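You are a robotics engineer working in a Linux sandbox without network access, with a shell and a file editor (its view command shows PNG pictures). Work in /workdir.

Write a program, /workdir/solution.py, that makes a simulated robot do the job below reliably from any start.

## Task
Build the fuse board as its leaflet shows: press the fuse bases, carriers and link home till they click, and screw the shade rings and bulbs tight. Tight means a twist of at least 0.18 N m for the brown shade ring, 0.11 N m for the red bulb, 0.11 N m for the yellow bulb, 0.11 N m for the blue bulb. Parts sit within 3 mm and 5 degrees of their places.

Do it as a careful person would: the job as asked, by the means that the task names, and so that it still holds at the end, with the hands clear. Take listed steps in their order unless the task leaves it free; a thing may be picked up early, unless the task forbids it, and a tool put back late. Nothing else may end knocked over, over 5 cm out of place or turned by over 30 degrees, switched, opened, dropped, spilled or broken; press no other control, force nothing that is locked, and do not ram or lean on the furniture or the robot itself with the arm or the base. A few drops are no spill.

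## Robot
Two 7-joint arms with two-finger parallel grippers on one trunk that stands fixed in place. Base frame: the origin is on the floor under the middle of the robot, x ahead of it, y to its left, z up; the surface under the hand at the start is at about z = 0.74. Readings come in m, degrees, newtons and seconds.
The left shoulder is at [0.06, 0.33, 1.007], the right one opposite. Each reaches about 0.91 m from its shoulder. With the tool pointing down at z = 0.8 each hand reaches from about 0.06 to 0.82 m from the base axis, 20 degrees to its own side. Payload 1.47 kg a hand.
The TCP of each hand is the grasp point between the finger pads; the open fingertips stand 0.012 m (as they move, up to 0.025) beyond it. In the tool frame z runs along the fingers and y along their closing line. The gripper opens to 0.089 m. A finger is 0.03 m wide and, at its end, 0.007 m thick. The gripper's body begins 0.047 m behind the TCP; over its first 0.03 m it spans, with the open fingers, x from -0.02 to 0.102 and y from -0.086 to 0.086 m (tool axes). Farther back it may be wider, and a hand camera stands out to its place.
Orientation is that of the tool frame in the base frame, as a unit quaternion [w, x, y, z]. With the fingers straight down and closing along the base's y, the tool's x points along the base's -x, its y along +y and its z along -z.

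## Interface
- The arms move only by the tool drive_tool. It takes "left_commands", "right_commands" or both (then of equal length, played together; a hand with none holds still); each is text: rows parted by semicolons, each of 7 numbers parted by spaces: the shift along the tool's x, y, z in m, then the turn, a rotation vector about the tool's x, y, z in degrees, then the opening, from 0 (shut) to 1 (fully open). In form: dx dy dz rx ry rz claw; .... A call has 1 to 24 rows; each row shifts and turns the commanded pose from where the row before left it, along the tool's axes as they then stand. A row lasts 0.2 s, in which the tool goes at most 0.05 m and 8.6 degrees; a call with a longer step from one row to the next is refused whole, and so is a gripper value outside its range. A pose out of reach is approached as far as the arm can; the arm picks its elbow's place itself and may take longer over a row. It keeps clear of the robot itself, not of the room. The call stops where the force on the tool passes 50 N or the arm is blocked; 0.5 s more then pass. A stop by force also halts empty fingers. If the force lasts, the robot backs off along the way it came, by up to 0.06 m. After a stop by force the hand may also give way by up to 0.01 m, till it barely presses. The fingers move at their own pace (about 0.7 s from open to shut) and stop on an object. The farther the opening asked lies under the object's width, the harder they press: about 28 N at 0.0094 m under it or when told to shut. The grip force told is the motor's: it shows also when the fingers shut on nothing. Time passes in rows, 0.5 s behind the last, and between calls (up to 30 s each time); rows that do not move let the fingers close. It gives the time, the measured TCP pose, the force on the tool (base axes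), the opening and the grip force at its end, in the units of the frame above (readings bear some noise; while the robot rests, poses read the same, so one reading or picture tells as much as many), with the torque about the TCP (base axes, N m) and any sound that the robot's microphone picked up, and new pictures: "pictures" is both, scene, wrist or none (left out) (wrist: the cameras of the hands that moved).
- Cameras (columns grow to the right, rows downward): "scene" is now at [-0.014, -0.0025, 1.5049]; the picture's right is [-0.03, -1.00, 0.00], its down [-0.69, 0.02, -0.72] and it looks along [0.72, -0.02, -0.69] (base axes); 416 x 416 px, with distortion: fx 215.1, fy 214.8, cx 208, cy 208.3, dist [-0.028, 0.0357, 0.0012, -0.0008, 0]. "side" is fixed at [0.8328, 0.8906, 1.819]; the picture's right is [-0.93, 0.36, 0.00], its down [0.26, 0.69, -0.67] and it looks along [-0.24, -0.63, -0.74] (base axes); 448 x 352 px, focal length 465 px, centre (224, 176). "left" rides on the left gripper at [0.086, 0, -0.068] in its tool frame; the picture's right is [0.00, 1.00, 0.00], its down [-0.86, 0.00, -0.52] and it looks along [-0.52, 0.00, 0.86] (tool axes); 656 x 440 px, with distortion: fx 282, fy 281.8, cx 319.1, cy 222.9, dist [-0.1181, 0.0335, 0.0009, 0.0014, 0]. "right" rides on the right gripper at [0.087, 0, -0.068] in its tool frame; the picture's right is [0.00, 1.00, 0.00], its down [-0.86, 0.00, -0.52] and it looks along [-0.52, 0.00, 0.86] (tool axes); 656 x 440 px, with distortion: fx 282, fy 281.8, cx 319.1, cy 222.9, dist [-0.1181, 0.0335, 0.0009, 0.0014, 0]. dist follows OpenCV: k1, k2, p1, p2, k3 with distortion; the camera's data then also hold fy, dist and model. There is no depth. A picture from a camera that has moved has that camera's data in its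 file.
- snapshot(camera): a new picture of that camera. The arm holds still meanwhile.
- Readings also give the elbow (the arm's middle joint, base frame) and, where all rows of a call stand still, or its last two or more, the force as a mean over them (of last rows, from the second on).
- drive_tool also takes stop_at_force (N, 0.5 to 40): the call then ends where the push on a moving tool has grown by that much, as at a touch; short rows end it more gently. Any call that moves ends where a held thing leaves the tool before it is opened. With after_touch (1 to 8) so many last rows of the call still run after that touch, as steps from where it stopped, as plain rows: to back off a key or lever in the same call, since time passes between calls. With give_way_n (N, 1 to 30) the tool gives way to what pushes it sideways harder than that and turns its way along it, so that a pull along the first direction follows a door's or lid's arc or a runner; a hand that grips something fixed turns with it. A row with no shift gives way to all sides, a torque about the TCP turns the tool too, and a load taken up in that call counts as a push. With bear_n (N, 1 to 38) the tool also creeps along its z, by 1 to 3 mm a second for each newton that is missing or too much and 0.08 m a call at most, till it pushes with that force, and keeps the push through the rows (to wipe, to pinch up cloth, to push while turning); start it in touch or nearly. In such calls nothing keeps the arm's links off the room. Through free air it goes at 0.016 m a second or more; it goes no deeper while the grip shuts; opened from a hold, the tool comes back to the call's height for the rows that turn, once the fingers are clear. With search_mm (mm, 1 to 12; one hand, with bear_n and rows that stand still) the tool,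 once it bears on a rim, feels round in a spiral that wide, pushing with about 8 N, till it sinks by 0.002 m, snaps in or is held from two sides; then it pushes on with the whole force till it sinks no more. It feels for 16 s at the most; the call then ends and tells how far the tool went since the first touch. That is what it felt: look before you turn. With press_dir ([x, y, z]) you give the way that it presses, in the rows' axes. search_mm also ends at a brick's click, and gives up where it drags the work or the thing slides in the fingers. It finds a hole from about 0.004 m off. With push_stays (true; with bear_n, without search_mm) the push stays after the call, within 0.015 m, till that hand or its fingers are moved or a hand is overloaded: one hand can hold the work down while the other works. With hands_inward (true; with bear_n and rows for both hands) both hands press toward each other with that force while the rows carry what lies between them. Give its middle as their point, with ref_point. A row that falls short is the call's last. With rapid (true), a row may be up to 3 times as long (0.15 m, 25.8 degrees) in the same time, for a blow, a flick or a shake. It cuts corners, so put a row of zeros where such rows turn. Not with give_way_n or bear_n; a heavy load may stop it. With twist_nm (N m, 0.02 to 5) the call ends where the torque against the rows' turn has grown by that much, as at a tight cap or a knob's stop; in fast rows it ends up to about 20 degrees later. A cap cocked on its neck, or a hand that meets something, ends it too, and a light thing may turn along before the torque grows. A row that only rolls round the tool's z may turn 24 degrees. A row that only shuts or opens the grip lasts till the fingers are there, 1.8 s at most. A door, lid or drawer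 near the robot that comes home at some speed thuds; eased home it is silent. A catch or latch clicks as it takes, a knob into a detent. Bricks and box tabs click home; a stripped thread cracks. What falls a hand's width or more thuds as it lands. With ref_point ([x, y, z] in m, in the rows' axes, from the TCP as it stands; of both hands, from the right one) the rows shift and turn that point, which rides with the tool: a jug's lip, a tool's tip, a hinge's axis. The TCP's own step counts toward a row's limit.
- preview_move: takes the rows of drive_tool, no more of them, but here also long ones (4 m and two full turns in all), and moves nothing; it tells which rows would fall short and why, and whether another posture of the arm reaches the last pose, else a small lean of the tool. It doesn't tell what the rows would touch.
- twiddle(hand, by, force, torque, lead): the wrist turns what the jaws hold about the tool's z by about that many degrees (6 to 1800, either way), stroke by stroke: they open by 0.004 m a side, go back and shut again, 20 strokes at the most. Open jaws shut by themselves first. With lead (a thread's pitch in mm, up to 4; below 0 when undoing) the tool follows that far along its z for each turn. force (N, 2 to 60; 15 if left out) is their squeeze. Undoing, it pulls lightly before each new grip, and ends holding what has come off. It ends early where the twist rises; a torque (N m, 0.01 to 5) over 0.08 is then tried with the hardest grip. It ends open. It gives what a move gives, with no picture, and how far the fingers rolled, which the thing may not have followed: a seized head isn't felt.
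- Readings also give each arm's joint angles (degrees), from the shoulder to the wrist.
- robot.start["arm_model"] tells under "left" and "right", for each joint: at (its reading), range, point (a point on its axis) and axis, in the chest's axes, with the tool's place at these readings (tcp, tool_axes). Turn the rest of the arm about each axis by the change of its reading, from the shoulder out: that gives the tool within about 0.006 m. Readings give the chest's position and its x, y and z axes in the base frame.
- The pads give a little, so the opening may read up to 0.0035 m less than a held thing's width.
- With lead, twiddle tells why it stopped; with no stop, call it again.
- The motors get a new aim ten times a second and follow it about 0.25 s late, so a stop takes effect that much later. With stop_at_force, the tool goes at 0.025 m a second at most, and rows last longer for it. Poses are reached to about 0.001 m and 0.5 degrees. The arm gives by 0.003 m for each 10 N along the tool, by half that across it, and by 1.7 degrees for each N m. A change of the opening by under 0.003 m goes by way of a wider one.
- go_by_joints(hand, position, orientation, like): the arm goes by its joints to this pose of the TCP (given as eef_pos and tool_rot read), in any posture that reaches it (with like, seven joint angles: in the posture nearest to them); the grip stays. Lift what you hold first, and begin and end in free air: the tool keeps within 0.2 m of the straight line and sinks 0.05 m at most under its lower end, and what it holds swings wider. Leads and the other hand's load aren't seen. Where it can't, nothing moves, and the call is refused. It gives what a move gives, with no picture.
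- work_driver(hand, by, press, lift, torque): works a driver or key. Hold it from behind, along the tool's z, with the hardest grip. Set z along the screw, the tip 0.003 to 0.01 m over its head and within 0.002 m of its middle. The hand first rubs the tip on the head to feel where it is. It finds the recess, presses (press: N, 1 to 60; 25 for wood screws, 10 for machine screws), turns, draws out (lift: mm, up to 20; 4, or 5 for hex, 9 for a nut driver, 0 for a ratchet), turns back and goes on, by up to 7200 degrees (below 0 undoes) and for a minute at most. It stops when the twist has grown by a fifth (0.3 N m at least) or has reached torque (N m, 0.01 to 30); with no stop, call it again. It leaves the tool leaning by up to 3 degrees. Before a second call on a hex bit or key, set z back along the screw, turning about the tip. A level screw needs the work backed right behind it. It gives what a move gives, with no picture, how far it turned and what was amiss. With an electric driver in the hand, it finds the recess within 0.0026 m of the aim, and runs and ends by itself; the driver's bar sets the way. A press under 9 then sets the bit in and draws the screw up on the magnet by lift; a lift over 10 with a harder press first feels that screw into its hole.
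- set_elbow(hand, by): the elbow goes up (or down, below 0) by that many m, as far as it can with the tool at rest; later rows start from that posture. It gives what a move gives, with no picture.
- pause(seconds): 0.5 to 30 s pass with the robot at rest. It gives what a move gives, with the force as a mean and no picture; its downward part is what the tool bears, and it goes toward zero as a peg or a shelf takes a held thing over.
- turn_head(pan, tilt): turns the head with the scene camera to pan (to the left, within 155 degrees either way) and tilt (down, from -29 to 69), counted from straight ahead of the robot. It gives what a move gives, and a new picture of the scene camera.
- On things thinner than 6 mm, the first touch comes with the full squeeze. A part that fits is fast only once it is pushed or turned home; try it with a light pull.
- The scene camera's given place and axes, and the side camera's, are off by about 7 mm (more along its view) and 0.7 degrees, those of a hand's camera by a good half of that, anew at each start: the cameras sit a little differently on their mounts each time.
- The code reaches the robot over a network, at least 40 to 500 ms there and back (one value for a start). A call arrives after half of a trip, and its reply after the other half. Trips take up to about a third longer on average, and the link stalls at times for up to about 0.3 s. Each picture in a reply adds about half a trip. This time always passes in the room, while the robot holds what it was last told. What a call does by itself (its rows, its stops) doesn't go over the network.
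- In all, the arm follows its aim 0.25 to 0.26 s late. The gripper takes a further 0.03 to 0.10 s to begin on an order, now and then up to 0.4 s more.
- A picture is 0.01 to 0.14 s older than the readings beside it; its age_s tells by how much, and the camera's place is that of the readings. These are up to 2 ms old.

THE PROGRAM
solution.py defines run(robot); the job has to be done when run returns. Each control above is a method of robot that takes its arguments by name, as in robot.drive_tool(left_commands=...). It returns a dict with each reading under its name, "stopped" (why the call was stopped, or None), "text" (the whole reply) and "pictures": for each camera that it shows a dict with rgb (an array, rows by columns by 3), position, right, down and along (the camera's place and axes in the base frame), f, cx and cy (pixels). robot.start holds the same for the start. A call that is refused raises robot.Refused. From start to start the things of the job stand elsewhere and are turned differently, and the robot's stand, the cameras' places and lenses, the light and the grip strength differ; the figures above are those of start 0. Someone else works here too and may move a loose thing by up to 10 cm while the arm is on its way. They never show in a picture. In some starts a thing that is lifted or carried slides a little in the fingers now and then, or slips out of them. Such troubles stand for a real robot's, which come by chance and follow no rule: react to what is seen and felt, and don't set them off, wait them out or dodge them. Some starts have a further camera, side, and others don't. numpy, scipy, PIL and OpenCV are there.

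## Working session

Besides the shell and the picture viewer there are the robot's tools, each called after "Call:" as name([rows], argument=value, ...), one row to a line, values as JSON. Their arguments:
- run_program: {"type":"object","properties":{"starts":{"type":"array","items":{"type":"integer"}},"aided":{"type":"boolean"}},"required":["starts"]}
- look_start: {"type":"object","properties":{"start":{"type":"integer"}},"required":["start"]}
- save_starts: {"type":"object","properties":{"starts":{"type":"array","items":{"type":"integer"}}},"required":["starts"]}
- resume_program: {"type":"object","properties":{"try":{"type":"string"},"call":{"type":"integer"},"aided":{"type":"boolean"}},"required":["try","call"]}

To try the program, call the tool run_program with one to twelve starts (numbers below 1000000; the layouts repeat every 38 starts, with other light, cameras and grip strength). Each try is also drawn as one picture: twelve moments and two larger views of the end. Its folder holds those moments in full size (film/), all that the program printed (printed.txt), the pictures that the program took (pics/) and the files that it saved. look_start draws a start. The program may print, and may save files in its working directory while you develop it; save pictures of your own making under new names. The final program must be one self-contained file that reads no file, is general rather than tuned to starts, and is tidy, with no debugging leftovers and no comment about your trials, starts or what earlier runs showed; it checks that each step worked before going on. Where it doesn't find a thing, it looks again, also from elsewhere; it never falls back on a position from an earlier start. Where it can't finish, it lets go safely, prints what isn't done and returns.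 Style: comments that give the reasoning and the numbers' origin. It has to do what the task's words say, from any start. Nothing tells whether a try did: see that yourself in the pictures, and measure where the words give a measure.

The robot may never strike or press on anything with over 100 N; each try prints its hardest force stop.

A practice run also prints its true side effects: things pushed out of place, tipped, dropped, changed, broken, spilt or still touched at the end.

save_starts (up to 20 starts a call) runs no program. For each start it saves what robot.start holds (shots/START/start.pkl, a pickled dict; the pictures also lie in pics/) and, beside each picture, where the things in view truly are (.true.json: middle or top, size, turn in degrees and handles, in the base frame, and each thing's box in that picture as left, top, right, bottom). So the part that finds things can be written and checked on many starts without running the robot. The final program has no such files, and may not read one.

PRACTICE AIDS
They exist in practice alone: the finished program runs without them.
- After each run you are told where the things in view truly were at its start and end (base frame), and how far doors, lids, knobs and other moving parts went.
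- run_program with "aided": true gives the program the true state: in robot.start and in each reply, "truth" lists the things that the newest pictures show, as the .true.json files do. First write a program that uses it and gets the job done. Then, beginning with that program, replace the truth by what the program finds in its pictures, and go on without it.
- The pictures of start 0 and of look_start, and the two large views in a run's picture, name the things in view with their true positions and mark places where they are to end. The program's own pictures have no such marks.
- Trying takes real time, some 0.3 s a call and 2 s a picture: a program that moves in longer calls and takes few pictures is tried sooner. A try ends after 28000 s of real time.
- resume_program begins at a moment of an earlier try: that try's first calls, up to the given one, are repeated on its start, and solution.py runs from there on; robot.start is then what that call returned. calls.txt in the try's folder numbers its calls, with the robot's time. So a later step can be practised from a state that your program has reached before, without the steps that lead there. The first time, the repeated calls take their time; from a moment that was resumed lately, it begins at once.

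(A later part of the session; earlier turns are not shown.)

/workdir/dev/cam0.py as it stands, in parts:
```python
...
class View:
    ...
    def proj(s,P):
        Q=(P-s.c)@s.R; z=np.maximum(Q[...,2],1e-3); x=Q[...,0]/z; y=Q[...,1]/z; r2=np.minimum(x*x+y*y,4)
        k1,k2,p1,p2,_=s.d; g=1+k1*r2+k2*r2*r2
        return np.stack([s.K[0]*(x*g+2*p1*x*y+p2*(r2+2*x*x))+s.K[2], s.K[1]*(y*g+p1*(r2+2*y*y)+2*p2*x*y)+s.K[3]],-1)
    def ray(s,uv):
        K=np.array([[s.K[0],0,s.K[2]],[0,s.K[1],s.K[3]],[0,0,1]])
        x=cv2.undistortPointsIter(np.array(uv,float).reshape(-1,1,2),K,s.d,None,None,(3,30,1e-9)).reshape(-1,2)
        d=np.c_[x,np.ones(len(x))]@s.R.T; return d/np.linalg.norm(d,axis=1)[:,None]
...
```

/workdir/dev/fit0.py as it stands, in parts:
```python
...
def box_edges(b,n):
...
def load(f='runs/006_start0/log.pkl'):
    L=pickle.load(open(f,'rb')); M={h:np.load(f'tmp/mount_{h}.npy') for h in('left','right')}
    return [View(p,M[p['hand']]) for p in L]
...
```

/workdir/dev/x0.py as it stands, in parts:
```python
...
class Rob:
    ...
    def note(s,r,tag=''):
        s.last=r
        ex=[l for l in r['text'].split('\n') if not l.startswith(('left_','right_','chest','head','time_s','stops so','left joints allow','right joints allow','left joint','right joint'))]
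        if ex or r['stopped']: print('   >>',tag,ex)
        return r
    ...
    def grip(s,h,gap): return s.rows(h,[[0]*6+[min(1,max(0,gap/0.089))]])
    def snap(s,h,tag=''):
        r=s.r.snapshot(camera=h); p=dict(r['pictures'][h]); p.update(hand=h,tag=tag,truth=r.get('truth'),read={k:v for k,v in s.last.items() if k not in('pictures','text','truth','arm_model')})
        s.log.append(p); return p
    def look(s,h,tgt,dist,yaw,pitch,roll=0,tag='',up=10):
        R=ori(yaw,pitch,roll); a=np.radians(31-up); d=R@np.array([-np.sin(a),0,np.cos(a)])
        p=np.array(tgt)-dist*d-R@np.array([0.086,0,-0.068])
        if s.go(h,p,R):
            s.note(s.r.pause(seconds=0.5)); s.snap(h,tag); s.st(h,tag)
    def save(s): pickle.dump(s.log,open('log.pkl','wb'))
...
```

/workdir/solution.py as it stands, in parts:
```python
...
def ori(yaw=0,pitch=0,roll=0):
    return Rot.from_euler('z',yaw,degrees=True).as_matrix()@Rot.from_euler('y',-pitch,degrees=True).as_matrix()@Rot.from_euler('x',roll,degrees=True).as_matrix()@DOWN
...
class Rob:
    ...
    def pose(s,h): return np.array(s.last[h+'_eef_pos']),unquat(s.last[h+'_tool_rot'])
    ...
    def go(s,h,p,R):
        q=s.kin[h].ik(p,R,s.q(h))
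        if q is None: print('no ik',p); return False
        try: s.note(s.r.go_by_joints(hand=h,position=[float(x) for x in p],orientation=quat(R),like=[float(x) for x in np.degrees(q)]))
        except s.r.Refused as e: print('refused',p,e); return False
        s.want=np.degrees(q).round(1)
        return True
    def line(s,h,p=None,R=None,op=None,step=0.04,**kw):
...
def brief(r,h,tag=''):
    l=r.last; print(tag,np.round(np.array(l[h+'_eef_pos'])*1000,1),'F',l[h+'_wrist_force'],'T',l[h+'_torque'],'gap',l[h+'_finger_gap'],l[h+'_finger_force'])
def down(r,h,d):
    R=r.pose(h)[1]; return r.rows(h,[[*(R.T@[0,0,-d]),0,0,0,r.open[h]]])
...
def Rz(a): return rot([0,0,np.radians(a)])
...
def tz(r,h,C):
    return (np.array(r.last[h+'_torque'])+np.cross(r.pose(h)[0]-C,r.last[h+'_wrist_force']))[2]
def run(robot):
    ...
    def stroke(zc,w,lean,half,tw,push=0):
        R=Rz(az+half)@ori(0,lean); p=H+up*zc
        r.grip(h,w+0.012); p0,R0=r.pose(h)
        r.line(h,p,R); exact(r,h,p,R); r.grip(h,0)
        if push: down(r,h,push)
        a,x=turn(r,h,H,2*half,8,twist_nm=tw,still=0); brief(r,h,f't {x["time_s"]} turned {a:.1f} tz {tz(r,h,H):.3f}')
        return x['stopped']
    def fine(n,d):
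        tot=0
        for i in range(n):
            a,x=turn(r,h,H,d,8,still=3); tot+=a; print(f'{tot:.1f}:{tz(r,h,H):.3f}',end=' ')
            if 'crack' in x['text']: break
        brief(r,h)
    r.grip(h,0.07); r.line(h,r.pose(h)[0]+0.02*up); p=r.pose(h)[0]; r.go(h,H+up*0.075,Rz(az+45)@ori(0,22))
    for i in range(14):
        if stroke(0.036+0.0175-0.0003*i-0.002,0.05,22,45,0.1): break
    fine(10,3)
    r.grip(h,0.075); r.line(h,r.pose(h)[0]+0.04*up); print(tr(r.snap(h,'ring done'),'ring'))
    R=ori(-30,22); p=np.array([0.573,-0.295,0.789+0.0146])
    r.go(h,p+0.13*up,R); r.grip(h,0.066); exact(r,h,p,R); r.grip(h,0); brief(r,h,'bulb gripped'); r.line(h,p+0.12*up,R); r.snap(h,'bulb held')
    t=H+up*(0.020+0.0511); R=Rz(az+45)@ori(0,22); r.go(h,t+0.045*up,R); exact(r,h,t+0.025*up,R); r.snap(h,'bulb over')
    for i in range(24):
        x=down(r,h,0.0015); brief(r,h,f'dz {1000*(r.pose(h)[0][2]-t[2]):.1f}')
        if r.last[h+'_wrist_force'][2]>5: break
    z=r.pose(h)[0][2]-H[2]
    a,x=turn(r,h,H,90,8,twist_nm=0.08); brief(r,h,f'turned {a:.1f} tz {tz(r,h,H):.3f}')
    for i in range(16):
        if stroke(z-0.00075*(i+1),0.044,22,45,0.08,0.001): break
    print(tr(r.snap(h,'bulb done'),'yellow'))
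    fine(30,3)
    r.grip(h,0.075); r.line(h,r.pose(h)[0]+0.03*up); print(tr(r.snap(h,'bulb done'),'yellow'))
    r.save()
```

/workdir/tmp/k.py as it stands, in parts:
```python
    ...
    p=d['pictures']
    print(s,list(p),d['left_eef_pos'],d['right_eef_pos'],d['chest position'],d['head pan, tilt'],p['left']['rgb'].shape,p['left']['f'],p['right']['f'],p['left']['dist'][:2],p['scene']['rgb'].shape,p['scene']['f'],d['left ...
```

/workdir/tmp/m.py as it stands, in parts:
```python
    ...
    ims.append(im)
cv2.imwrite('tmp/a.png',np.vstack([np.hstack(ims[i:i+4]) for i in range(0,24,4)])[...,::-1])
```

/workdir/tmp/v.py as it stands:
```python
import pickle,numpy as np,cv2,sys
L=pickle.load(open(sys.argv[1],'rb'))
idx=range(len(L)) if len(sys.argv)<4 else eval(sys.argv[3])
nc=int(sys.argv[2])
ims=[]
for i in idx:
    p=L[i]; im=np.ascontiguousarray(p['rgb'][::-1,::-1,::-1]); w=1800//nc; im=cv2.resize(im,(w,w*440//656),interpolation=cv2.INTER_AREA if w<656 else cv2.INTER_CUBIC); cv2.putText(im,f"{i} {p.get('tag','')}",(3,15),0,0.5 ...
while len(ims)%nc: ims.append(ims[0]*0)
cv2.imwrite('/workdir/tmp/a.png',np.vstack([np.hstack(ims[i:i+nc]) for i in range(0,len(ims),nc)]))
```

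```bash
cd /workdir; head -32 runs/009_start0/printed.txt | cut -c1-260
```

```text
   >>  ['right hand out of reach, approached as far as the arm can: row 10 (row 10: joint 7 at its end (1 is at the shoulder); short by 0.0 m and 6.0 degrees)']
t 187.9 turned 69.7 tz 0.021 [686.7  22.  834.2] F [-0.8, -3.0, 1.2] T [0.14, 0.05, 0.02] gap 0.0487 27.1
   >>  ['right hand out of reach, approached as far as the arm can: row 10 (row 10: joint 7 at its end (1 is at the shoulder); short by 0.0 m and 5.0 degrees)', 'stopped in row 11 (right hand): the torque grew by the amount asked; the commanded pose is now the
t 200.9 turned 66.4 tz -0.030 [687.8  22.4 832.5] F [0.8, -0.1, 0.0] T [-0.04, 0.01, -0.03] gap 0.0496 27.4
2.6:0.110 3.4:0.069    >>  ['right hand out of reach, approached as far as the arm can: row 1 (row 1: joint 7 at its end (1 is at the shoulder); short by 0.0 m and 3.0 degrees)']
3.4:0.079    >>  ['right hand out of reach, approached as far as the arm can: row 1 (row 1: joint 7 at its end (1 is at the shoulder); short by 0.0 m and 3.0 degrees)']
3.4:0.029    >>  ['right hand out of reach, approached as far as the arm can: row 1 (row 1: joint 7 at its end (1 is at the shoulder); short by 0.0 m and 3.0 degrees)']
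3.4:0.050    >>  ['right hand out of reach, approached as far as the arm can: row 1 (row 1: joint 7 at its end (1 is at the shoulder); short by 0.0 m and 3.0 degrees)']
3.4:0.020    >>  ['right hand out of reach, approached as far as the arm can: row 1 (row 1: joint 7 at its end (1 is at the shoulder); short by 0.0 m and 3.0 degrees)']
3.4:0.030    >>  ['right hand out of reach, approached as far as the arm can: row 1 (row 1: joint 7 at its end (1 is at the shoulder); short by 0.0 m and 3.0 degrees)']
3.5:0.031    >>  ['right hand out of reach, approached as far as the arm can: row 1 (row 1: joint 7 at its end (1 is at the shoulder); short by 0.0 m and 3.0 degrees)']
3.5:0.021    >>  ['right hand out of reach, approached as far as the arm can: row 1 (row 1: joint 7 at its end (1 is at the shoulder); short by 0.0 m and 3.0 degrees)']
3.5:0.009  [687.8  22.4 832.5] F [-0.4, -0.8, 0.9] T [0.04, 0.04, 0.01] gap 0.049 27.7
   >>  ['right hand out of reach, approached as far as the arm can: row 2 (row 2: joint 7 at its end (1 is at the shoulder); short by 0.01 m and 0.0 degrees)']
[([0.407, -0.103, 0.746], -6.0, 0), ([0.719, -0.447, 0.746], -38.0, 0), ([0.687, 0.022, 0.817], -78.0, 0)]
bulb gripped [ 573.  -294.3  803.4] F [0.1, -0.5, 0.0] T [0.01, 0.02, -0.03] gap 0.0438 27.8
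refused [0.6873 0.023  0.8981] it found no way there; nothing moved
   >>  ['right hand out of reach, approached as far as the arm can: row 12 (row 12: joint 7 at its end (1 is at the shoulder); short by 0.015 m and 5.0 degrees)']
   >>  ['right hand out of reach, approached as far as the arm can: row 1 (row 1: joint 7 at its end (1 is at the shoulder); short by 0.02 m and 6.0 degrees)']
   >>  ['right hand out of reach, approached as far as the arm can: row 1 (row 1: joint 7 at its end (1 is at the shoulder); short by 0.021 m and 7.0 degrees)']
dz 31.6 [668.5 -36.5 884.7] F [-0.5, 0.0, -0.4] T [0.03, 0.02, -0.03] gap 0.0432 25.1
dz 30.3 [668.3 -36.6 883.4] F [1.0, 0.6, -1.0] T [0.03, 0.02, -0.01] gap 0.0432 26.0
dz 27.9 [668.5 -36.7 881. ] F [0.0, -0.1, 0.3] T [0.03, -0.02, 0.0] gap 0.0432 25.7
dz 26.7 [668.  -36.7 879.8] F [-0.7, 0.6, -0.6] T [0.0, 0.01, 0.0] gap 0.0432 25.2
dz 25.4 [667.9 -36.9 878.5] F [-0.5, -0.3, -0.4] T [-0.03, -0.01, -0.03] gap 0.0432 25.9
dz 24.3 [668.2 -36.9 877.4] F [0.4, -0.4, -0.5] T [-0.02, -0.01, -0.01] gap 0.0432 25.5
dz 22.2 [668.2 -37.  875.3] F [0.1, -0.4, -0.5] T [0.02, 0.04, 0.01] gap 0.0432 25.8
dz 21.2 [668.1 -36.8 874.3] F [0.2, -1.0, -0.1] T [0.01, 0.04, -0.02] gap 0.0432 25.6
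dz 18.8 [668.1 -37.9 871.9] F [0.5, -0.4, -0.8] T [-0.01, 0.01, 0.03] gap 0.0432 25.9
dz 17.9 [667.9 -37.8 871. ] F [0.3, -1.1, 1.3] T [0.0, 0.01, 0.01] gap 0.0432 25.2
dz 16.6 [667.9 -37.6 869.7] F [0.3, 0.1, -0.3] T [0.03, 0.01, -0.02] gap 0.0432 25.4
dz 14.8 [667.4 -37.7 867.9] F [0.4, 0.2, -0.1] T [0.0, 0.02, 0.01] gap 0.0432 25.5
```

```bash
cd /workdir; python - <<'E'
s=open('solution.py').read()
s=s.replace("R=Rz(az+half)@ori(0,lean)","R=Rz(az+180+half)@ori(0,-lean)")
s=s.replace("r.line(h,r.pose(h)[0]+0.02*up); p=r.pose(h)[0]; r.go(h,H+up*0.075,Rz(az+45)@ori(0,22))","r.line(h,r.pose(h)[0]+0.03*up); r.go(h,[0.55,-0.05,0.95],Rz(az+225)@ori(0,-22)); r.go(h,H+up*0.085,Rz(az+225)@ori(0,-22))")
s=s.replace("R=ori(-30,22); p=","R=ori(230,-22); p=").replace("R=Rz(az+45)@ori(0,22); r.go(h,t+0.045*up,R)","R=Rz(az+225)@ori(0,-22); r.go(h,t+0.045*up,R)")
s=s.replace("x=down(r,h,0.0015); brief(r,h,f'dz {1000*(r.pose(h)[0][2]-t[2]):.1f}')\n        if r.last[h+'_wrist_force'][2]>5: break","x=down(r,h,0.0015)\n        if r.last[h+'_wrist_force'][2]>5: break\n    brief(r,h,f'dz {1000*(r.pose(h)[0][2]-t[2]):.1f}')")
s=s.replace("print(f'{tot:.1f}:{tz(r,h,H):.3f}',end=' ')","print(f'{tot:.1f}:{tz(r,h,H):.2f}',end=' ')").replace("fine(10,3)","fine(12,3)")
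open('solution.py','w').write(s)
E
```

```text
(no output)
```

Call:
resume_program(try="007_start0", call=157, aided=true)

```text
start 0: the program ran to its end; ended at 421 s after 160 calls; force stops 0; side effects: none; picture: runs/010_start0/film.png
truly, at the start (base frame, m): cream lamp dome middle [0.548, -0.21, 0.764], turned 90.0 degrees; cream lamp dome middle [0.62, -0.446, 0.752], turned 136.0 degrees; cream lamp dome middle [0.466, -0.328, 0.758], turned -65.0 degrees; large fuse base middle [0.542, 0.322, 0.767], turned -87.0 degrees; large fuse carrier middle [0.657, 0.268, 0.768], turned 157.0 degrees; brown shade ring middle [0.407, -0.103, 0.746], turned -6.0 degrees; red bulb middle [0.792, -0.141, 0.789], turned 171.0 degrees; medium fuse base middle [0.464, 0.079, 0.76], turned -111.0 degrees; medium fuse carrier middle [0.681, 0.39, 0.766], turned 91.0 degrees; brown shade ring middle [0.719, -0.447, 0.746], turned -38.0 degrees; yellow bulb middle [0.573, -0.295, 0.789], turned 54.0 degrees; small fuse base middle [0.546, 0.38, 0.763], turned 87.0 degrees; small fuse carrier middle [0.777, 0.377, 0.764], turned -100.0 degrees; brown shade ring middle [0.617, -0.226, 0.758], turned -89.0 degrees; blue bulb middle [0.798, -0.241, 0.789], turned 164.0 degrees; black neutral link middle [0.593, 0.261, 0.763], turned 65.0 degrees
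truly, at the end (base frame, m): cream lamp dome middle [0.686, 0.021, 0.794], turned 57.0 degrees; cream lamp dome middle [0.62, -0.446, 0.752], turned 136.0 degrees; cream lamp dome middle [0.463, -0.328, 0.758], turned -65.0 degrees; large fuse base middle [0.586, 0.109, 0.797], turned -90.0 degrees; large fuse carrier middle [0.586, 0.109, 0.821], turned 90.0 degrees; brown shade ring middle [0.407, -0.103, 0.746], turned -6.0 degrees; red bulb middle [0.79, -0.142, 0.789], turned 171.0 degrees; medium fuse base middle [0.461, 0.078, 0.76], turned -111.0 degrees; medium fuse carrier middle [0.68, 0.389, 0.766], turned 91.0 degrees; brown shade ring middle [0.719, -0.447, 0.746], turned -38.0 degrees; yellow bulb middle [0.686, 0.021, 0.839], turned -102.0 degrees; small fuse base middle [0.545, 0.379, 0.763], turned 87.0 degrees; small fuse carrier middle [0.775, 0.376, 0.764], turned -100.0 degrees; brown shade ring middle [0.686, 0.021, 0.817], turned -39.0 degrees; blue bulb middle [0.796, -0.242, 0.789], turned 164.0 degrees; black neutral link middle [0.592, 0.26, 0.763], turned 65.0 degrees
   >>  ['stopped in row 10 (right hand): the torque grew by the amount asked; the commanded pose is now the measured one']
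t 195.3 turned 66.0 tz -0.099 [687.8  22.8 832.7] F [0.1, 1.6, 1.0] T [-0.01, 0.0, -0.1] gap 0.0495 27.5
2.8:0.03 5.7:0.08 8.6:0.14 11.6:0.12 14.5:0.11 17.4:0.16 20.4:0.12 23.6:0.19 26.3:0.19 29.5:0.18 32.5:0.17 35.5:0.21  [688.1  22.3 832.5] F [2.8, 0.7, -3.3] T [0.0, 0.01, 0.21] gap 0.0487 27.3
[([0.407, -0.103, 0.746], -6.0, 0), ([0.719, -0.447, 0.746], -38.0, 0), ([0.687, 0.023, 0.817], -39.0, 0)]
bulb gripped [ 573.  -294.9  803.8] F [0.5, -0.8, 0.7] T [-0.01, -0.04, 0.01] gap 0.0439 28.0
dz 10.1 [687.1  22.4 863.2] F [-0.4, -1.8, 7.1] T [-0.03, 0.1, -0.02] gap 0.0439 28.2
turned 89.8 tz 0.021 [687.   23.1 862.5] F [-0.5, -2.5, 8.2] T [0.26, 0.11, 0.02] gap 0.0439 27.5
t 267.1 turned 89.6 tz 0.050 [687.4  22.8 861.8] F [-1.0, 0.1, 3.2] T [-0.02, 0.03, 0.05] gap 0.0441 27.7
t 280.2 turned 89.8 tz 0.009 [687.8  22.9 860.7] F [-0.5, -2.1, 3.2] T [0.02, 0.01, 0.01] gap 0.0438 28.3
t 293.2 turned 89.9 tz -0.049 [686.9  23.  860.2] F [2.5, -1.4, 2.9] T [0.04, 0.08, -0.05] gap 0.0437 28.1
t 306.2 turned 90.1 tz -0.020 [687.1  22.9 859.1] F [-2.4, -2.5, 3.6] T [0.02, 0.06, -0.02] gap 0.0436 28.2
t 319.0 turned 90.1 tz 0.008 [687.3  22.6 858.6] F [-5.0, -1.9, 3.4] T [0.01, 0.08, 0.01] gap 0.0436 28.1
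t 332.3 turned 89.7 tz -0.030 [687.3  22.9 858.8] F [-1.1, -0.2, 3.0] T [0.02, 0.06, -0.03] gap 0.0436 28.0
t 345.1 turned 89.7 tz 0.020 [687.4  22.8 856.8] F [1.3, 0.5, 3.1] T [0.1, 0.0, 0.02] gap 0.0435 27.9
t 357.9 turned 90.2 tz 0.050 [686.5  22.8 856.7] F [3.7, 1.2, 1.3] T [-0.01, 0.09, 0.05] gap 0.0438 26.9
   >>  ['stopped in row 12 (right hand): the torque grew by the amount asked; the commanded pose is now the measured one']
t 370.9 turned 83.1 tz -0.110 [687.1  22.8 855.3] F [1.0, 0.4, 0.2] T [0.0, -0.02, -0.11] gap 0.0434 27.6
[([0.687, 0.023, 0.839], -92.0, 0)]
2.1:0.15 5.2:0.17 8.1:0.18 10.7:0.59 13.8:0.28 16.5:0.45 19.1:0.74 21.9:1.00 24.8:0.92 27.9:0.88 30.8:0.76 34.0:0.69 37.6:0.63 40.7:0.53 44.1:0.33 46.8:0.50 48.1:0.45 48.6:0.59 49.3:0.61 49.7:0.64 50.3:0.71 50.4:0.67 50.8:0.67 51.7:0.73 52.3:0.71 53.4:0.58 53.9:0.51 54.6:0.52 54.6:0.52 55.3:0.53  [682.   22.6 858.7] F [28.1, 15.4, 1.1] T [-0.02, -0.14, 0.6] gap 0.0437 28.1
   >>  ['right hand out of reach, approached as far as the arm can: row 1 (row 1: the arm is stretched; short by 0.025 m and 2.0 degrees)']
[([0.686, 0.021, 0.839], -102.0, 0)]
```

```bash
cd /workdir; head -16 runs/010_start0/printed.txt | cut -c1-260
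```

```text
   >>  ['stopped in row 10 (right hand): the torque grew by the amount asked; the commanded pose is now the measured one']
t 195.3 turned 66.0 tz -0.099 [687.8  22.8 832.7] F [0.1, 1.6, 1.0] T [-0.01, 0.0, -0.1] gap 0.0495 27.5
2.8:0.03 5.7:0.08 8.6:0.14 11.6:0.12 14.5:0.11 17.4:0.16 20.4:0.12 23.6:0.19 26.3:0.19 29.5:0.18 32.5:0.17 35.5:0.21  [688.1  22.3 832.5] F [2.8, 0.7, -3.3] T [0.0, 0.01, 0.21] gap 0.0487 27.3
[([0.407, -0.103, 0.746], -6.0, 0), ([0.719, -0.447, 0.746], -38.0, 0), ([0.687, 0.023, 0.817], -39.0, 0)]
bulb gripped [ 573.  -294.9  803.8] F [0.5, -0.8, 0.7] T [-0.01, -0.04, 0.01] gap 0.0439 28.0
dz 10.1 [687.1  22.4 863.2] F [-0.4, -1.8, 7.1] T [-0.03, 0.1, -0.02] gap 0.0439 28.2
turned 89.8 tz 0.021 [687.   23.1 862.5] F [-0.5, -2.5, 8.2] T [0.26, 0.11, 0.02] gap 0.0439 27.5
t 267.1 turned 89.6 tz 0.050 [687.4  22.8 861.8] F [-1.0, 0.1, 3.2] T [-0.02, 0.03, 0.05] gap 0.0441 27.7
t 280.2 turned 89.8 tz 0.009 [687.8  22.9 860.7] F [-0.5, -2.1, 3.2] T [0.02, 0.01, 0.01] gap 0.0438 28.3
t 293.2 turned 89.9 tz -0.049 [686.9  23.  860.2] F [2.5, -1.4, 2.9] T [0.04, 0.08, -0.05] gap 0.0437 28.1
t 306.2 turned 90.1 tz -0.020 [687.1  22.9 859.1] F [-2.4, -2.5, 3.6] T [0.02, 0.06, -0.02] gap 0.0436 28.2
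t 319.0 turned 90.1 tz 0.008 [687.3  22.6 858.6] F [-5.0, -1.9, 3.4] T [0.01, 0.08, 0.01] gap 0.0436 28.1
t 332.3 turned 89.7 tz -0.030 [687.3  22.9 858.8] F [-1.1, -0.2, 3.0] T [0.02, 0.06, -0.03] gap 0.0436 28.0
t 345.1 turned 89.7 tz 0.020 [687.4  22.8 856.8] F [1.3, 0.5, 3.1] T [0.1, 0.0, 0.02] gap 0.0435 27.9
t 357.9 turned 90.2 tz 0.050 [686.5  22.8 856.7] F [3.7, 1.2, 1.3] T [-0.01, 0.09, 0.05] gap 0.0438 26.9
   >>  ['stopped in row 12 (right hand): the torque grew by the amount asked; the commanded pose is now the measured one']
```

```bash
cd /workdir; cat dev/x0.py > solution.py; cat >> solution.py <<'E'
def run(robot):
    r=Rob(robot); T=np.array([0.42,0.14,0.93])
    r.go('left',T,ori(90))
    a=np.radians(31.1); RM=np.array([[0,-np.cos(a),-np.sin(a)],[1,0,0],[0,-np.sin(a),np.cos(a)]])
    def cam(h,c,along,down):
        along=np.array(along,float); along/=np.linalg.norm(along); right=np.cross(down,along); right/=np.linalg.norm(right)
        R=np.column_stack([right,np.cross(along,right),along])@RM.T
        return r.go(h,np.array(c)-R@[0.0865,0,-0.0675],R)
    for dn in ([0,0,-1],[0,0,1],[1,0,0],[-1,0,0]):
        if cam('right',T+[0,-0.26,0.06],[0,1,-0.15],dn): break
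    for yaw,g in((90,0.089),(90,0.03),(180,0.03),(270,0.05),(180,0.089)):
        r.go('left',T,ori(yaw)); r.grip('left',g); r.note(robot.pause(seconds=0.5)); r.snap('right',f'{yaw} {g}')
    r.go('right',[0.35,-0.25,1.0],ori(-90))
    r.look('left',[0.7,0.5,0.8],0.3,60,20,tag='bin'); r.look('left',[0.55,0.45,0.8],0.25,110,25,tag='bin'); r.look('left',[0.6,0.45,0.8],0.3,170,-10,tag='bin')
    r.look('left',[0.86,0.2,0.9],0.4,0,35,tag='leaf'); r.look('left',[0.86,0.0,0.9],0.4,-50,35,tag='leaf')
    r.go('left',[0.35,0.25,1.0],ori(90))
    r.look('right',[0.86,-0.2,0.9],0.4,-20,35,tag='leaf'); r.look('right',[0.6,-0.55,0.85],0.4,-80,35,tag='shelf'); r.look('right',[0.4,-0.55,0.85],0.4,-100,35,tag='shelf')
    r.save()
E
```

```text
(no output)
```

Call:
run_program(starts=[0])

```text
start 0: the program ran to its end; ended at 73 s after 48 calls; force stops 0; side effects: none; picture: runs/011_start0/film.png
truly, at the start (base frame, m): cream lamp dome middle [0.548, -0.21, 0.764], turned 90.0 degrees; cream lamp dome middle [0.62, -0.446, 0.752], turned 136.0 degrees; cream lamp dome middle [0.466, -0.328, 0.758], turned -65.0 degrees; large fuse base middle [0.542, 0.322, 0.767], turned -87.0 degrees; large fuse carrier middle [0.657, 0.268, 0.768], turned 157.0 degrees; brown shade ring middle [0.407, -0.103, 0.746], turned -6.0 degrees; red bulb middle [0.792, -0.141, 0.789], turned 171.0 degrees; medium fuse base middle [0.464, 0.079, 0.76], turned -111.0 degrees; medium fuse carrier middle [0.681, 0.39, 0.766], turned 91.0 degrees; brown shade ring middle [0.719, -0.447, 0.746], turned -38.0 degrees; yellow bulb middle [0.573, -0.295, 0.789], turned 54.0 degrees; small fuse base middle [0.546, 0.38, 0.763], turned 87.0 degrees; small fuse carrier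 middle [0.777, 0.377, 0.764], turned -100.0 degrees; brown shade ring middle [0.617, -0.226, 0.758], turned -89.0 degrees; blue bulb middle [0.798, -0.241, 0.789], turned 164.0 degrees; black neutral link middle [0.593, 0.261, 0.763], turned 65.0 degrees
truly, at the end (base frame, m): cream lamp dome middle [0.548, -0.21, 0.764], turned 90.0 degrees; cream lamp dome middle [0.62, -0.446, 0.752], turned 136.0 degrees; cream lamp dome middle [0.466, -0.328, 0.758], turned -65.0 degrees; large fuse base middle [0.542, 0.322, 0.767], turned -87.0 degrees; large fuse carrier middle [0.657, 0.268, 0.768], turned 157.0 degrees; brown shade ring middle [0.407, -0.103, 0.746], turned -6.0 degrees; red bulb middle [0.792, -0.141, 0.789], turned 171.0 degrees; medium fuse base middle [0.464, 0.079, 0.76], turned -111.0 degrees; medium fuse carrier middle [0.681, 0.39, 0.766], turned 91.0 degrees; brown shade ring middle [0.719, -0.447, 0.746], turned -38.0 degrees; yellow bulb middle [0.573, -0.295, 0.789], turned 54.0 degrees; small fuse base middle [0.546, 0.38, 0.763], turned 87.0 degrees; small fuse carrier middle [0.777, 0.377, 0.764], turned -100.0 degrees; brown shade ring middle [0.617, -0.226, 0.758], turned -89.0 degrees; blue bulb middle [0.798, -0.241, 0.789], turned 164.0 degrees; black neutral link middle [0.593, 0.261, 0.763], turned 65.0 degrees
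bin t 37.4 [0.6538, 0.4196, 0.9924] [0.148, -0.493, 0.853, 0.087] F [-0.5, 0.2, -0.3] T [0.03, -0.02, -0.02] gap 0.0885 0.1 q [-1.1, 16.3, -2.4, 96.3, -18.9, 57.8, -114.4]
bin t 41.0 [0.5749, 0.381, 0.9485] [-0.125, 0.8, -0.56, -0.177] F [-0.7, 0.1, 0.1] T [-0.01, -0.02, -0.01] gap 0.0885 0.1 q [5.8, 17.3, -1.9, 98.9, -22.9, 75.6, -57.9]
bin t 44.1 [0.5844, 0.453, 1.0127] [0.008, 0.992, -0.089, 0.086] F [0.3, 0.4, 0.6] T [-0.01, 0.03, -0.01] gap 0.0885 0.1 q [-11.9, 4.9, -3.0, 106.1, 5.1, 60.1, -27.3]
leaf t 49.4 [0.6375, 0.2002, 1.1173] [0.302, 0.001, 0.953, 0.0] F [0.2, -0.6, 0.5] T [0.01, 0.04, 0.01] gap 0.0885 0.0 q [2.4, -2.3, 12.3, 108.8, -12.4, 40.0, -158.1]
leaf t 57.4 [0.7176, 0.1703, 1.117] [0.271, 0.405, 0.864, -0.127] F [-0.1, -0.2, -0.3] T [0.03, 0.03, 0.0] gap 0.0885 0.0 q [7.3, 20.2, -0.4, 77.7, 27.5, 58.3, 127.1]
leaf t 66.0 [0.6512, -0.1237, 1.117] [0.297, 0.166, 0.939, -0.053] F [0.6, 0.1, 0.3] T [-0.01, -0.03, 0.0] gap 0.0889 0.1 q [23.2, 10.2, 4.1, 91.0, -30.9, 57.3, -120.9]
shelf t 69.3 [0.5615, -0.3315, 1.0674] [0.23, 0.614, 0.73, -0.191] F [0.2, 0.1, 0.2] T [-0.02, -0.03, -0.01] gap 0.0889 0.1 q [18.8, 3.5, -3.8, 102.0, -35.1, 80.1, -76.9]
shelf t 72.2 [0.4383, -0.3309, 1.0674] [0.193, 0.731, 0.612, -0.231] F [-1.0, 0.2, -0.5] T [-0.02, -0.03, -0.02] gap 0.0889 0.1 q [20.3, -9.6, -0.9, 114.3, -30.2, 93.8, -57.5]
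```

```bash
cd /workdir; cat > tmp/g.py <<'E'
import sys; sys.path[:0]=['tmp','dev']
from fit0 import *
V=load('runs/011_start0/log.pkl'); ims=[]
for v in V[:5]:
    rd=v.p['read']; Rt=Rot.from_quat(np.roll(rd['left_tool_rot'],-1)).as_matrix(); pt=np.array(rd['left_eef_pos'])
    ax=0 if abs(Rt[0,0])>0.7 else 1
    res=0.0007; U,Z=np.meshgrid(np.arange(-0.125,0.125,res),np.arange(-0.30,0.04,res))
    P=pt+U[...,None]*Rt[:,ax]+Z[...,None]*Rt[:,2]; uv=v.proj(P).astype(np.float32)
    im=cv2.remap((255*(v.rgb[...,::-1]/255)**0.6).astype(np.uint8),uv[...,0],uv[...,1],cv2.INTER_CUBIC)
    for u in range(-120,121,20):
        c=int((u/1000+0.125)/res); im[::6,c]=(0,255,255); cv2.putText(im,str(u),(c-10,10),0,0.3,(0,0,255),1)
    for z in range(-280,40,20):
        c=int((z/1000+0.30)/res); im[c,::6]=(0,255,255); cv2.putText(im,str(z),(0,c),0,0.35,(0,0,255),1)
    ims.append(im); print(ax,(v.c-pt)@Rt,rd['left_finger_gap'])
cv2.imwrite('tmp/a.png',np.hstack(ims))
E
python tmp/g.py
```

```text
1 [ 0.25 -0.   -0.05] 0.0889
1 [ 0.25 -0.   -0.05] 0.0296
0 [ 0.    0.25 -0.05] 0.0296
1 [-0.25  0.   -0.05] 0.0495
0 [ 0.    0.25 -0.05] 0.0885
```

View /workdir/tmp/a.png

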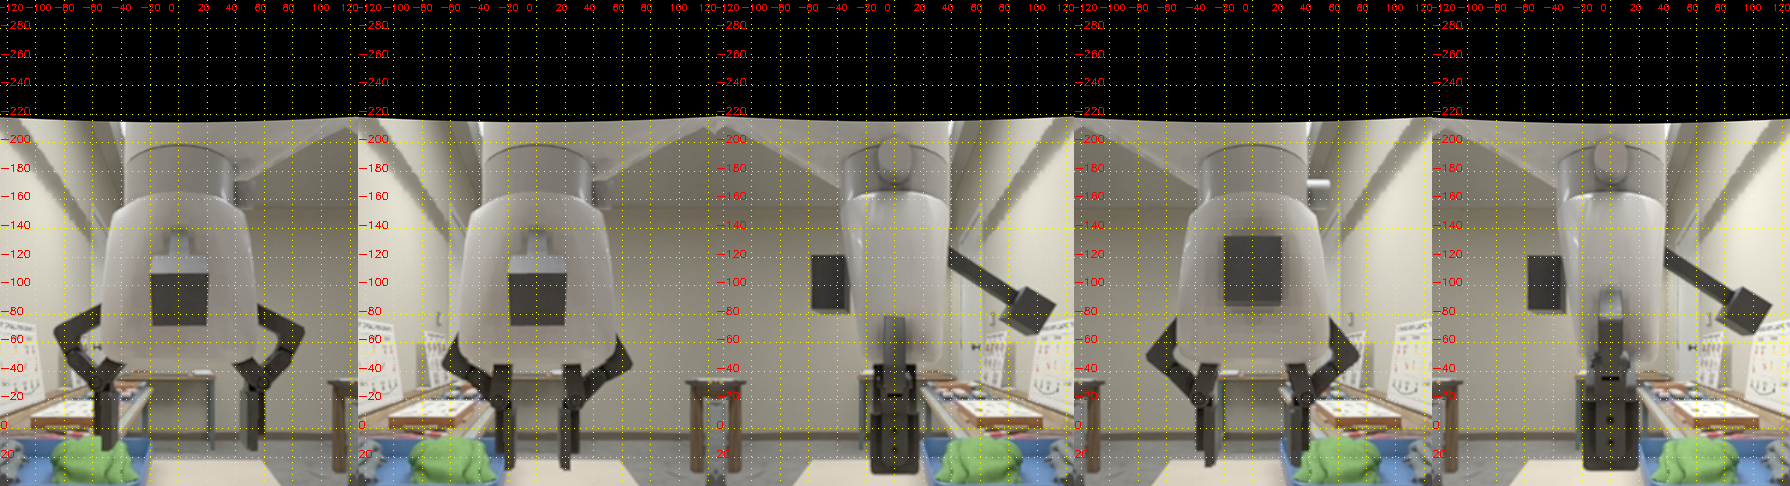

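```bash
cd /workdir; sed -i 's/res=0.0007; U,Z=np.meshgrid(np.arange(-0.125,0.125,res),np.arange(-0.30,0.04,res))/res=0.00033; U,Z=np.meshgrid(np.arange(-0.065,0.125,res),np.arange(-0.13,0.04,res))/; s/range(-120,121,20)/range(-60,121,10)/; s/u\/1000+0.125/u\/1000+0.065/; s/range(-280,40,20)/range(-120,40,10)/; s/z\/1000+0.30/z\/1000+0.13/; s/for v in V\[:5\]/for v in V[:3]/' tmp/g.py; python tmp/g.py; cp tmp/a.png tmp/b.png; python tmp/v.py runs/011_start0/log.pkl 4 "range(5,13)"
```

```text
1 [ 0.25 -0.   -0.05] 0.0889
1 [ 0.25 -0.   -0.05] 0.0296
0 [ 0.    0.25 -0.05] 0.0296
```

View /workdir/tmp/b.png

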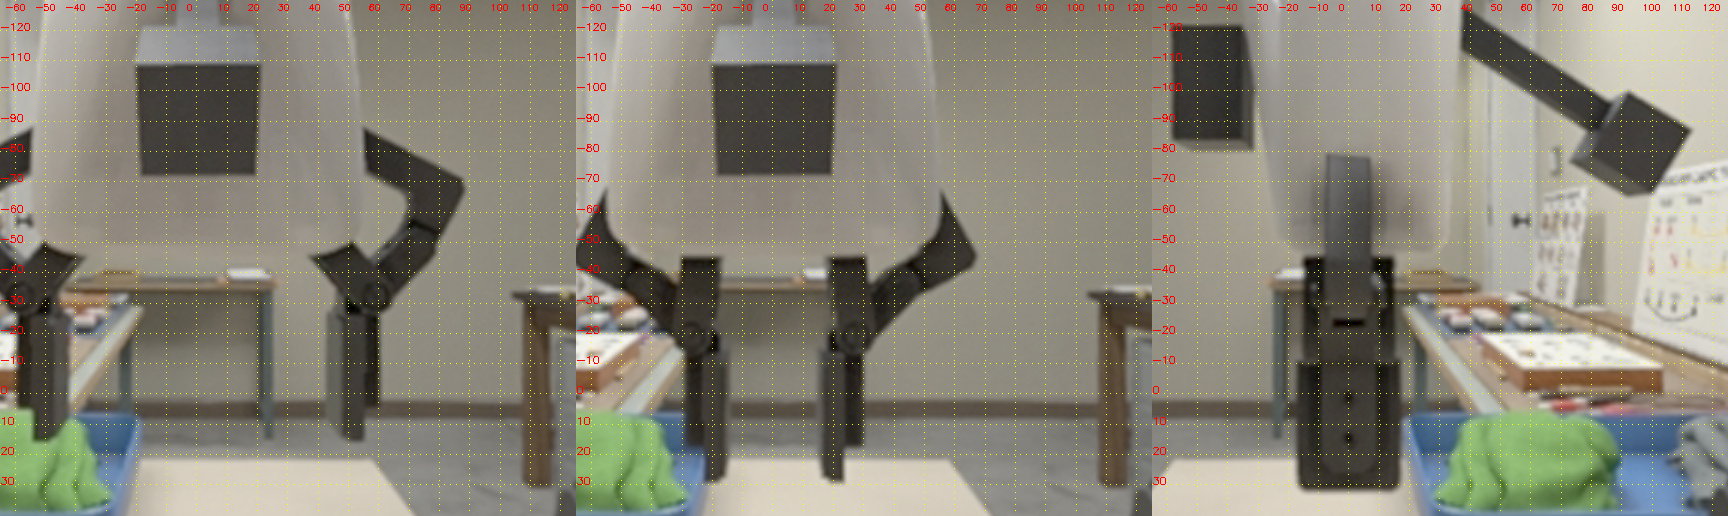

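View /workdir/tmp/a.png

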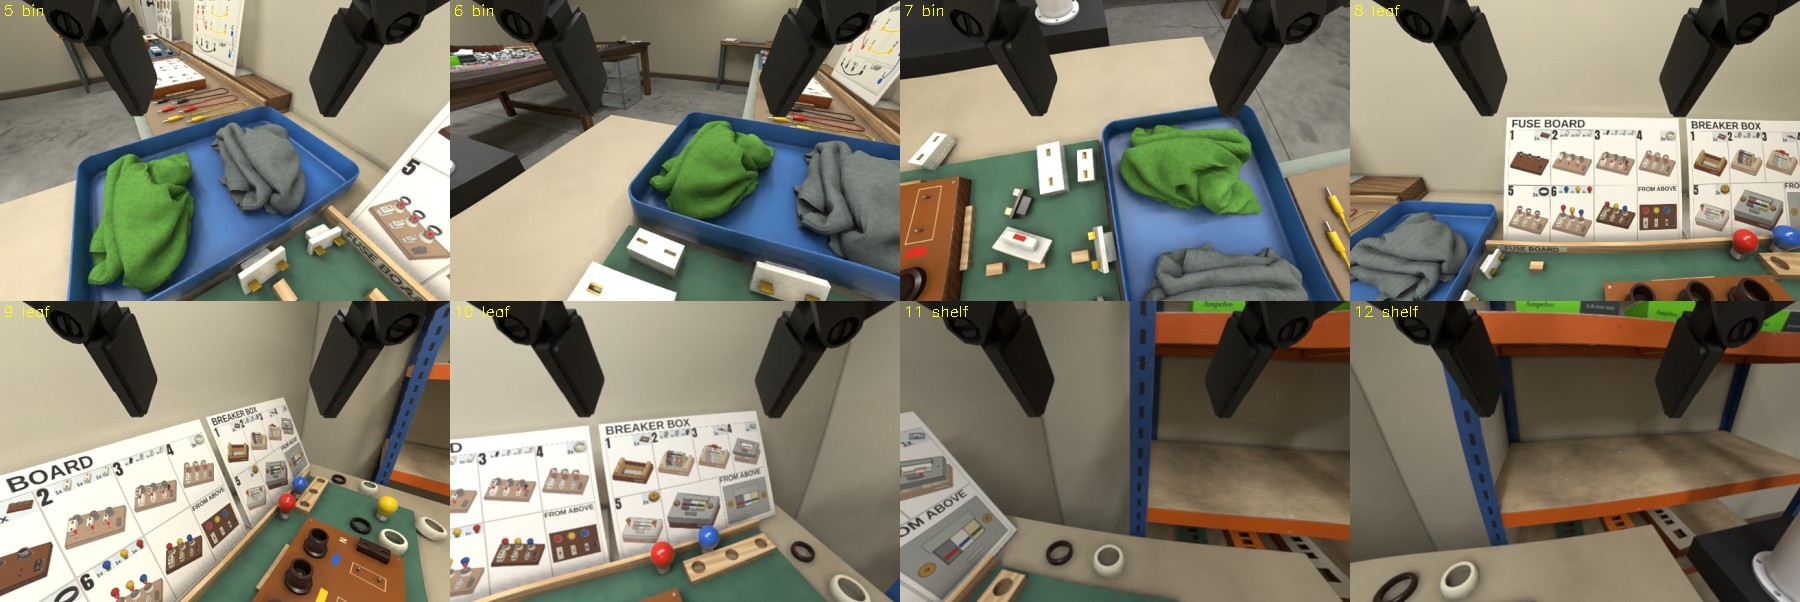

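```bash
cd /workdir; cat > tmp/g2.py <<'E'
import sys; sys.path[:0]=['tmp','dev']
from fit0 import *
V=load('runs/011_start0/log.pkl')
def tri(name,*pts):
    A=np.zeros((3,3));b=np.zeros(3);L=[]
    for x,y in pts:
        i=5+x//450+4*(y//301); v=V[i]; d=v.ray([655-(x%450)*656/450,439-(y%301)*656/450])[0]; M=np.eye(3)-np.outer(d,d); A+=M; b+=M@v.c; L.append((M,v.c))
    p=np.linalg.solve(A,b); print(name,(p*1000-O).round(),[round(1000*np.linalg.norm(M@(p-c))) for M,c in L])
tri('l1 tr',(1679,119),(197,421),(584,425)); tri('l2 tl',(1686,120),(206,417),(599,424)); tri('l2 tr',(284,398),(757,412)); tri('l2 br',(776,514),(1018,530))
tri('bin far front',(78,160),(690,115),(1245,103)); tri('bin near front',(630,185),(1103,122)); tri('bin near back',(360,178),(1497,208))
tri('shelf low',(1147,505),(1503,514)); tri('shelf up',(1157,342),(1457,345))
ims=[]
B=[[-165,270,415,700,-42,15],[-1000,-40,-900,-525,-200,600],[195,196,-400,400,-42,-41],[280,281,-400,400,260,261],[-400,400,-505,600,-43,-42]]
for v in V[5:]:
    im=np.ascontiguousarray(v.rgb[...,::-1])
    for b in B:
        P=box_edges(b,[60,60,40])[0]; P=(P+O)/1000; P=P[((P-v.c)@v.R)[:,2]>0.08]
        for u in v.proj(P): cv2.circle(im,tuple(u.astype(int)),1,(255,0,255),-1)
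    ims.append(im[::-1,::-1])
cv2.imwrite('tmp/a.png',np.vstack([np.hstack([ims[i] for i in r]) for r in([0,1,2],[5,6,7])]))
E
python tmp/g2.py
```

```text
l1 tr [350. -38. 225.] [5, 5, 3]
l2 tl [356. -67. 223.] [3, 1, 1]
l2 tr [ 354. -490.  220.] [0, 0]
l2 br [ 200. -480.  -29.] [1, 1]
bin far front [-152.  693.    4.] [5, 5, 2]
bin near front [-141.  418.   28.] [2, 2]
bin near back [278. 407.   5.] [5, 5]
shelf low [ -69. -579.   -3.] [3, 3]
shelf up [ -77. -504.  319.] [1, 1]
```

View /workdir/tmp/a.png

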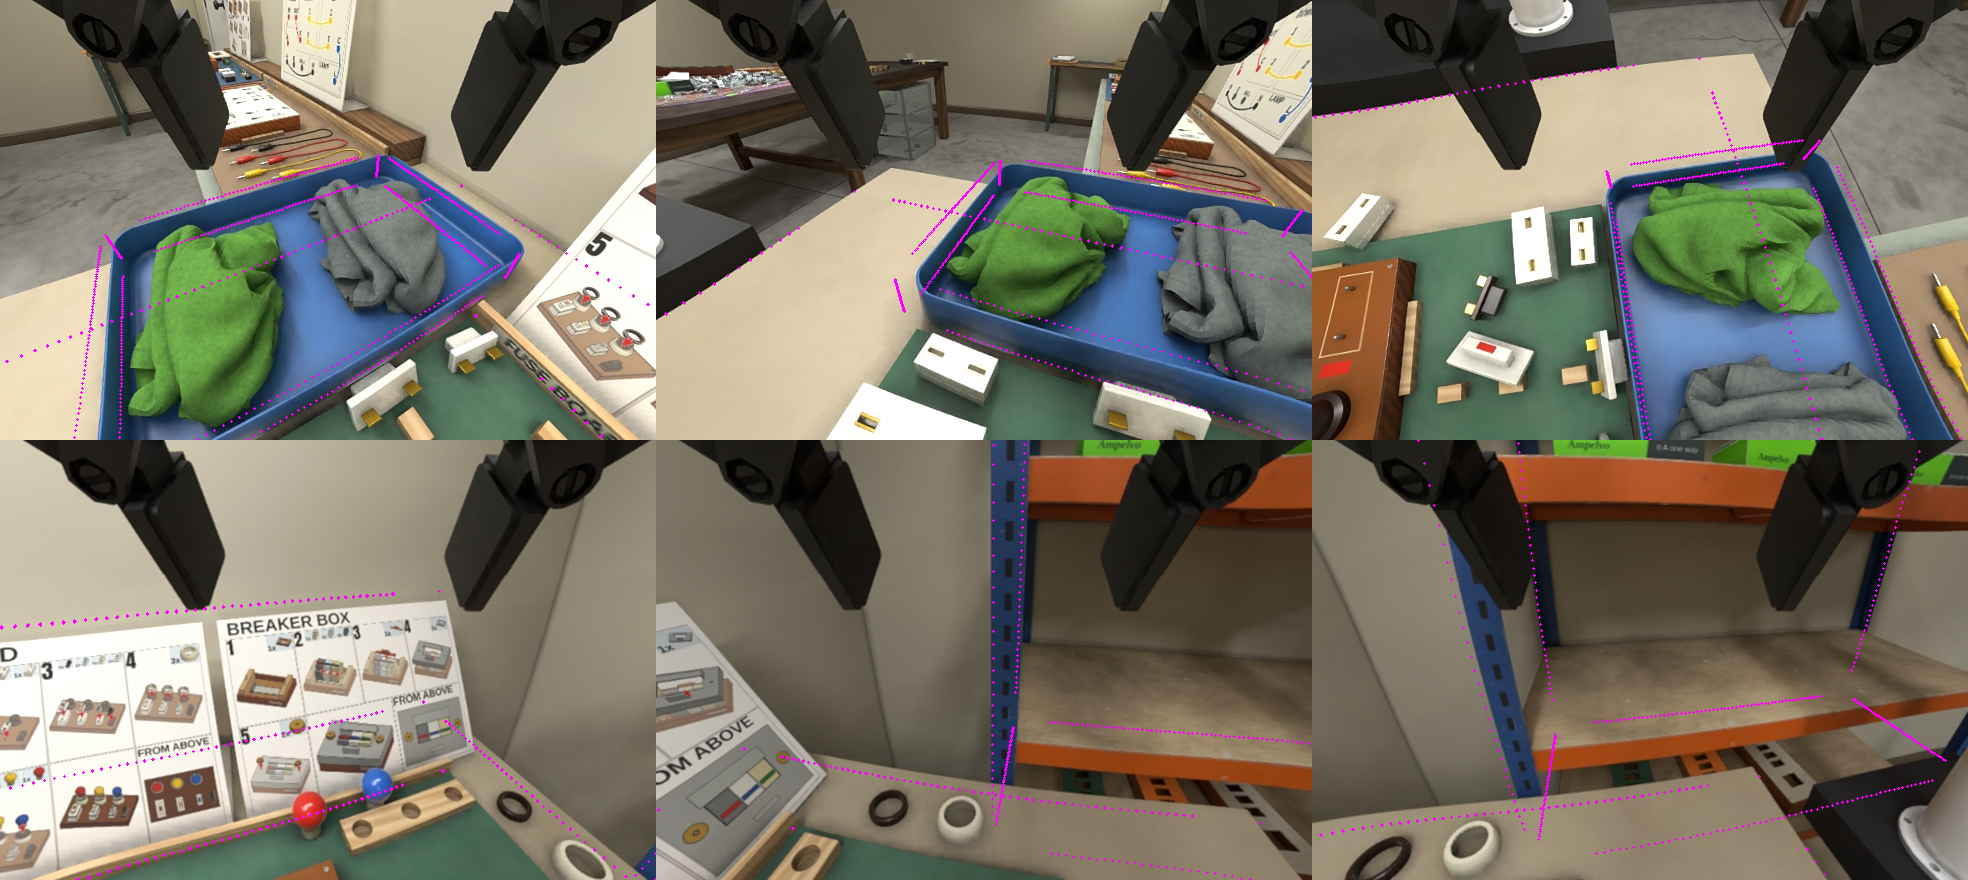

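```bash
cd /workdir; cat > tmp/g3.py <<'E'
import sys; sys.path[:0]=['tmp','dev']
from fit0 import *
V=load('runs/011_start0/log.pkl'); V=[V[i] for i in (9,11,12)]+[load()[26]]
S=pickle.load(open('shots/0/start.pkl','rb')); V.append(View(S['pictures']['scene']))
X,Y=np.meshgrid(np.arange(-0.25,0.15,0.001),np.arange(-0.45,-0.75,-0.001),indexing='ij')
out=[]
for v,zs in zip(V,[(0.0,0.1),(0.1,0.25),(0.05,0.15),(-0.1,-0.05),(0.0,0.1)]):
    acc=0
    for z in np.linspace(*zs,8):
        uv=v.proj(np.stack([X,Y,X*0+z],-1)+O/1000).astype(np.float32); c=cv2.remap(v.rgb,uv[...,0],uv[...,1],cv2.INTER_LINEAR).astype(float)
        acc=acc+(c[...,2]>1.4*c[...,0]+3)/8
    out.append(acc)
m=np.min(out[1:3],0)*(out[0]>0.2); print([ (X[o>0.5].min(),X[o>0.5].max(),Y[o>0.5].min(),Y[o>0.5].max()) for o in [np.min(out[1:3],0),m,np.min([out[1],out[4]],0)] if (o>0.5).any()])
cv2.imwrite('tmp/a.png',(np.hstack([np.stack(out[:3],-1),np.stack([out[1],out[3],out[4]],-1)])[::-1]*255).astype(np.uint8))
E
python tmp/g3.py
```

```text
[(np.float64(-0.07399999999999984), np.float64(2.220446049250313e-16), np.float64(-0.7490000000000003), np.float64(-0.465)), (np.float64(-0.06899999999999984), np.float64(-0.03399999999999981), np.float64(-0.6430000000000002), np.float64(-0.49200000000000005)), (np.float64(-0.06999999999999984), np.float64(-0.0239999999999998), np.float64(-0.6150000000000002), np.float64(-0.54))]
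```

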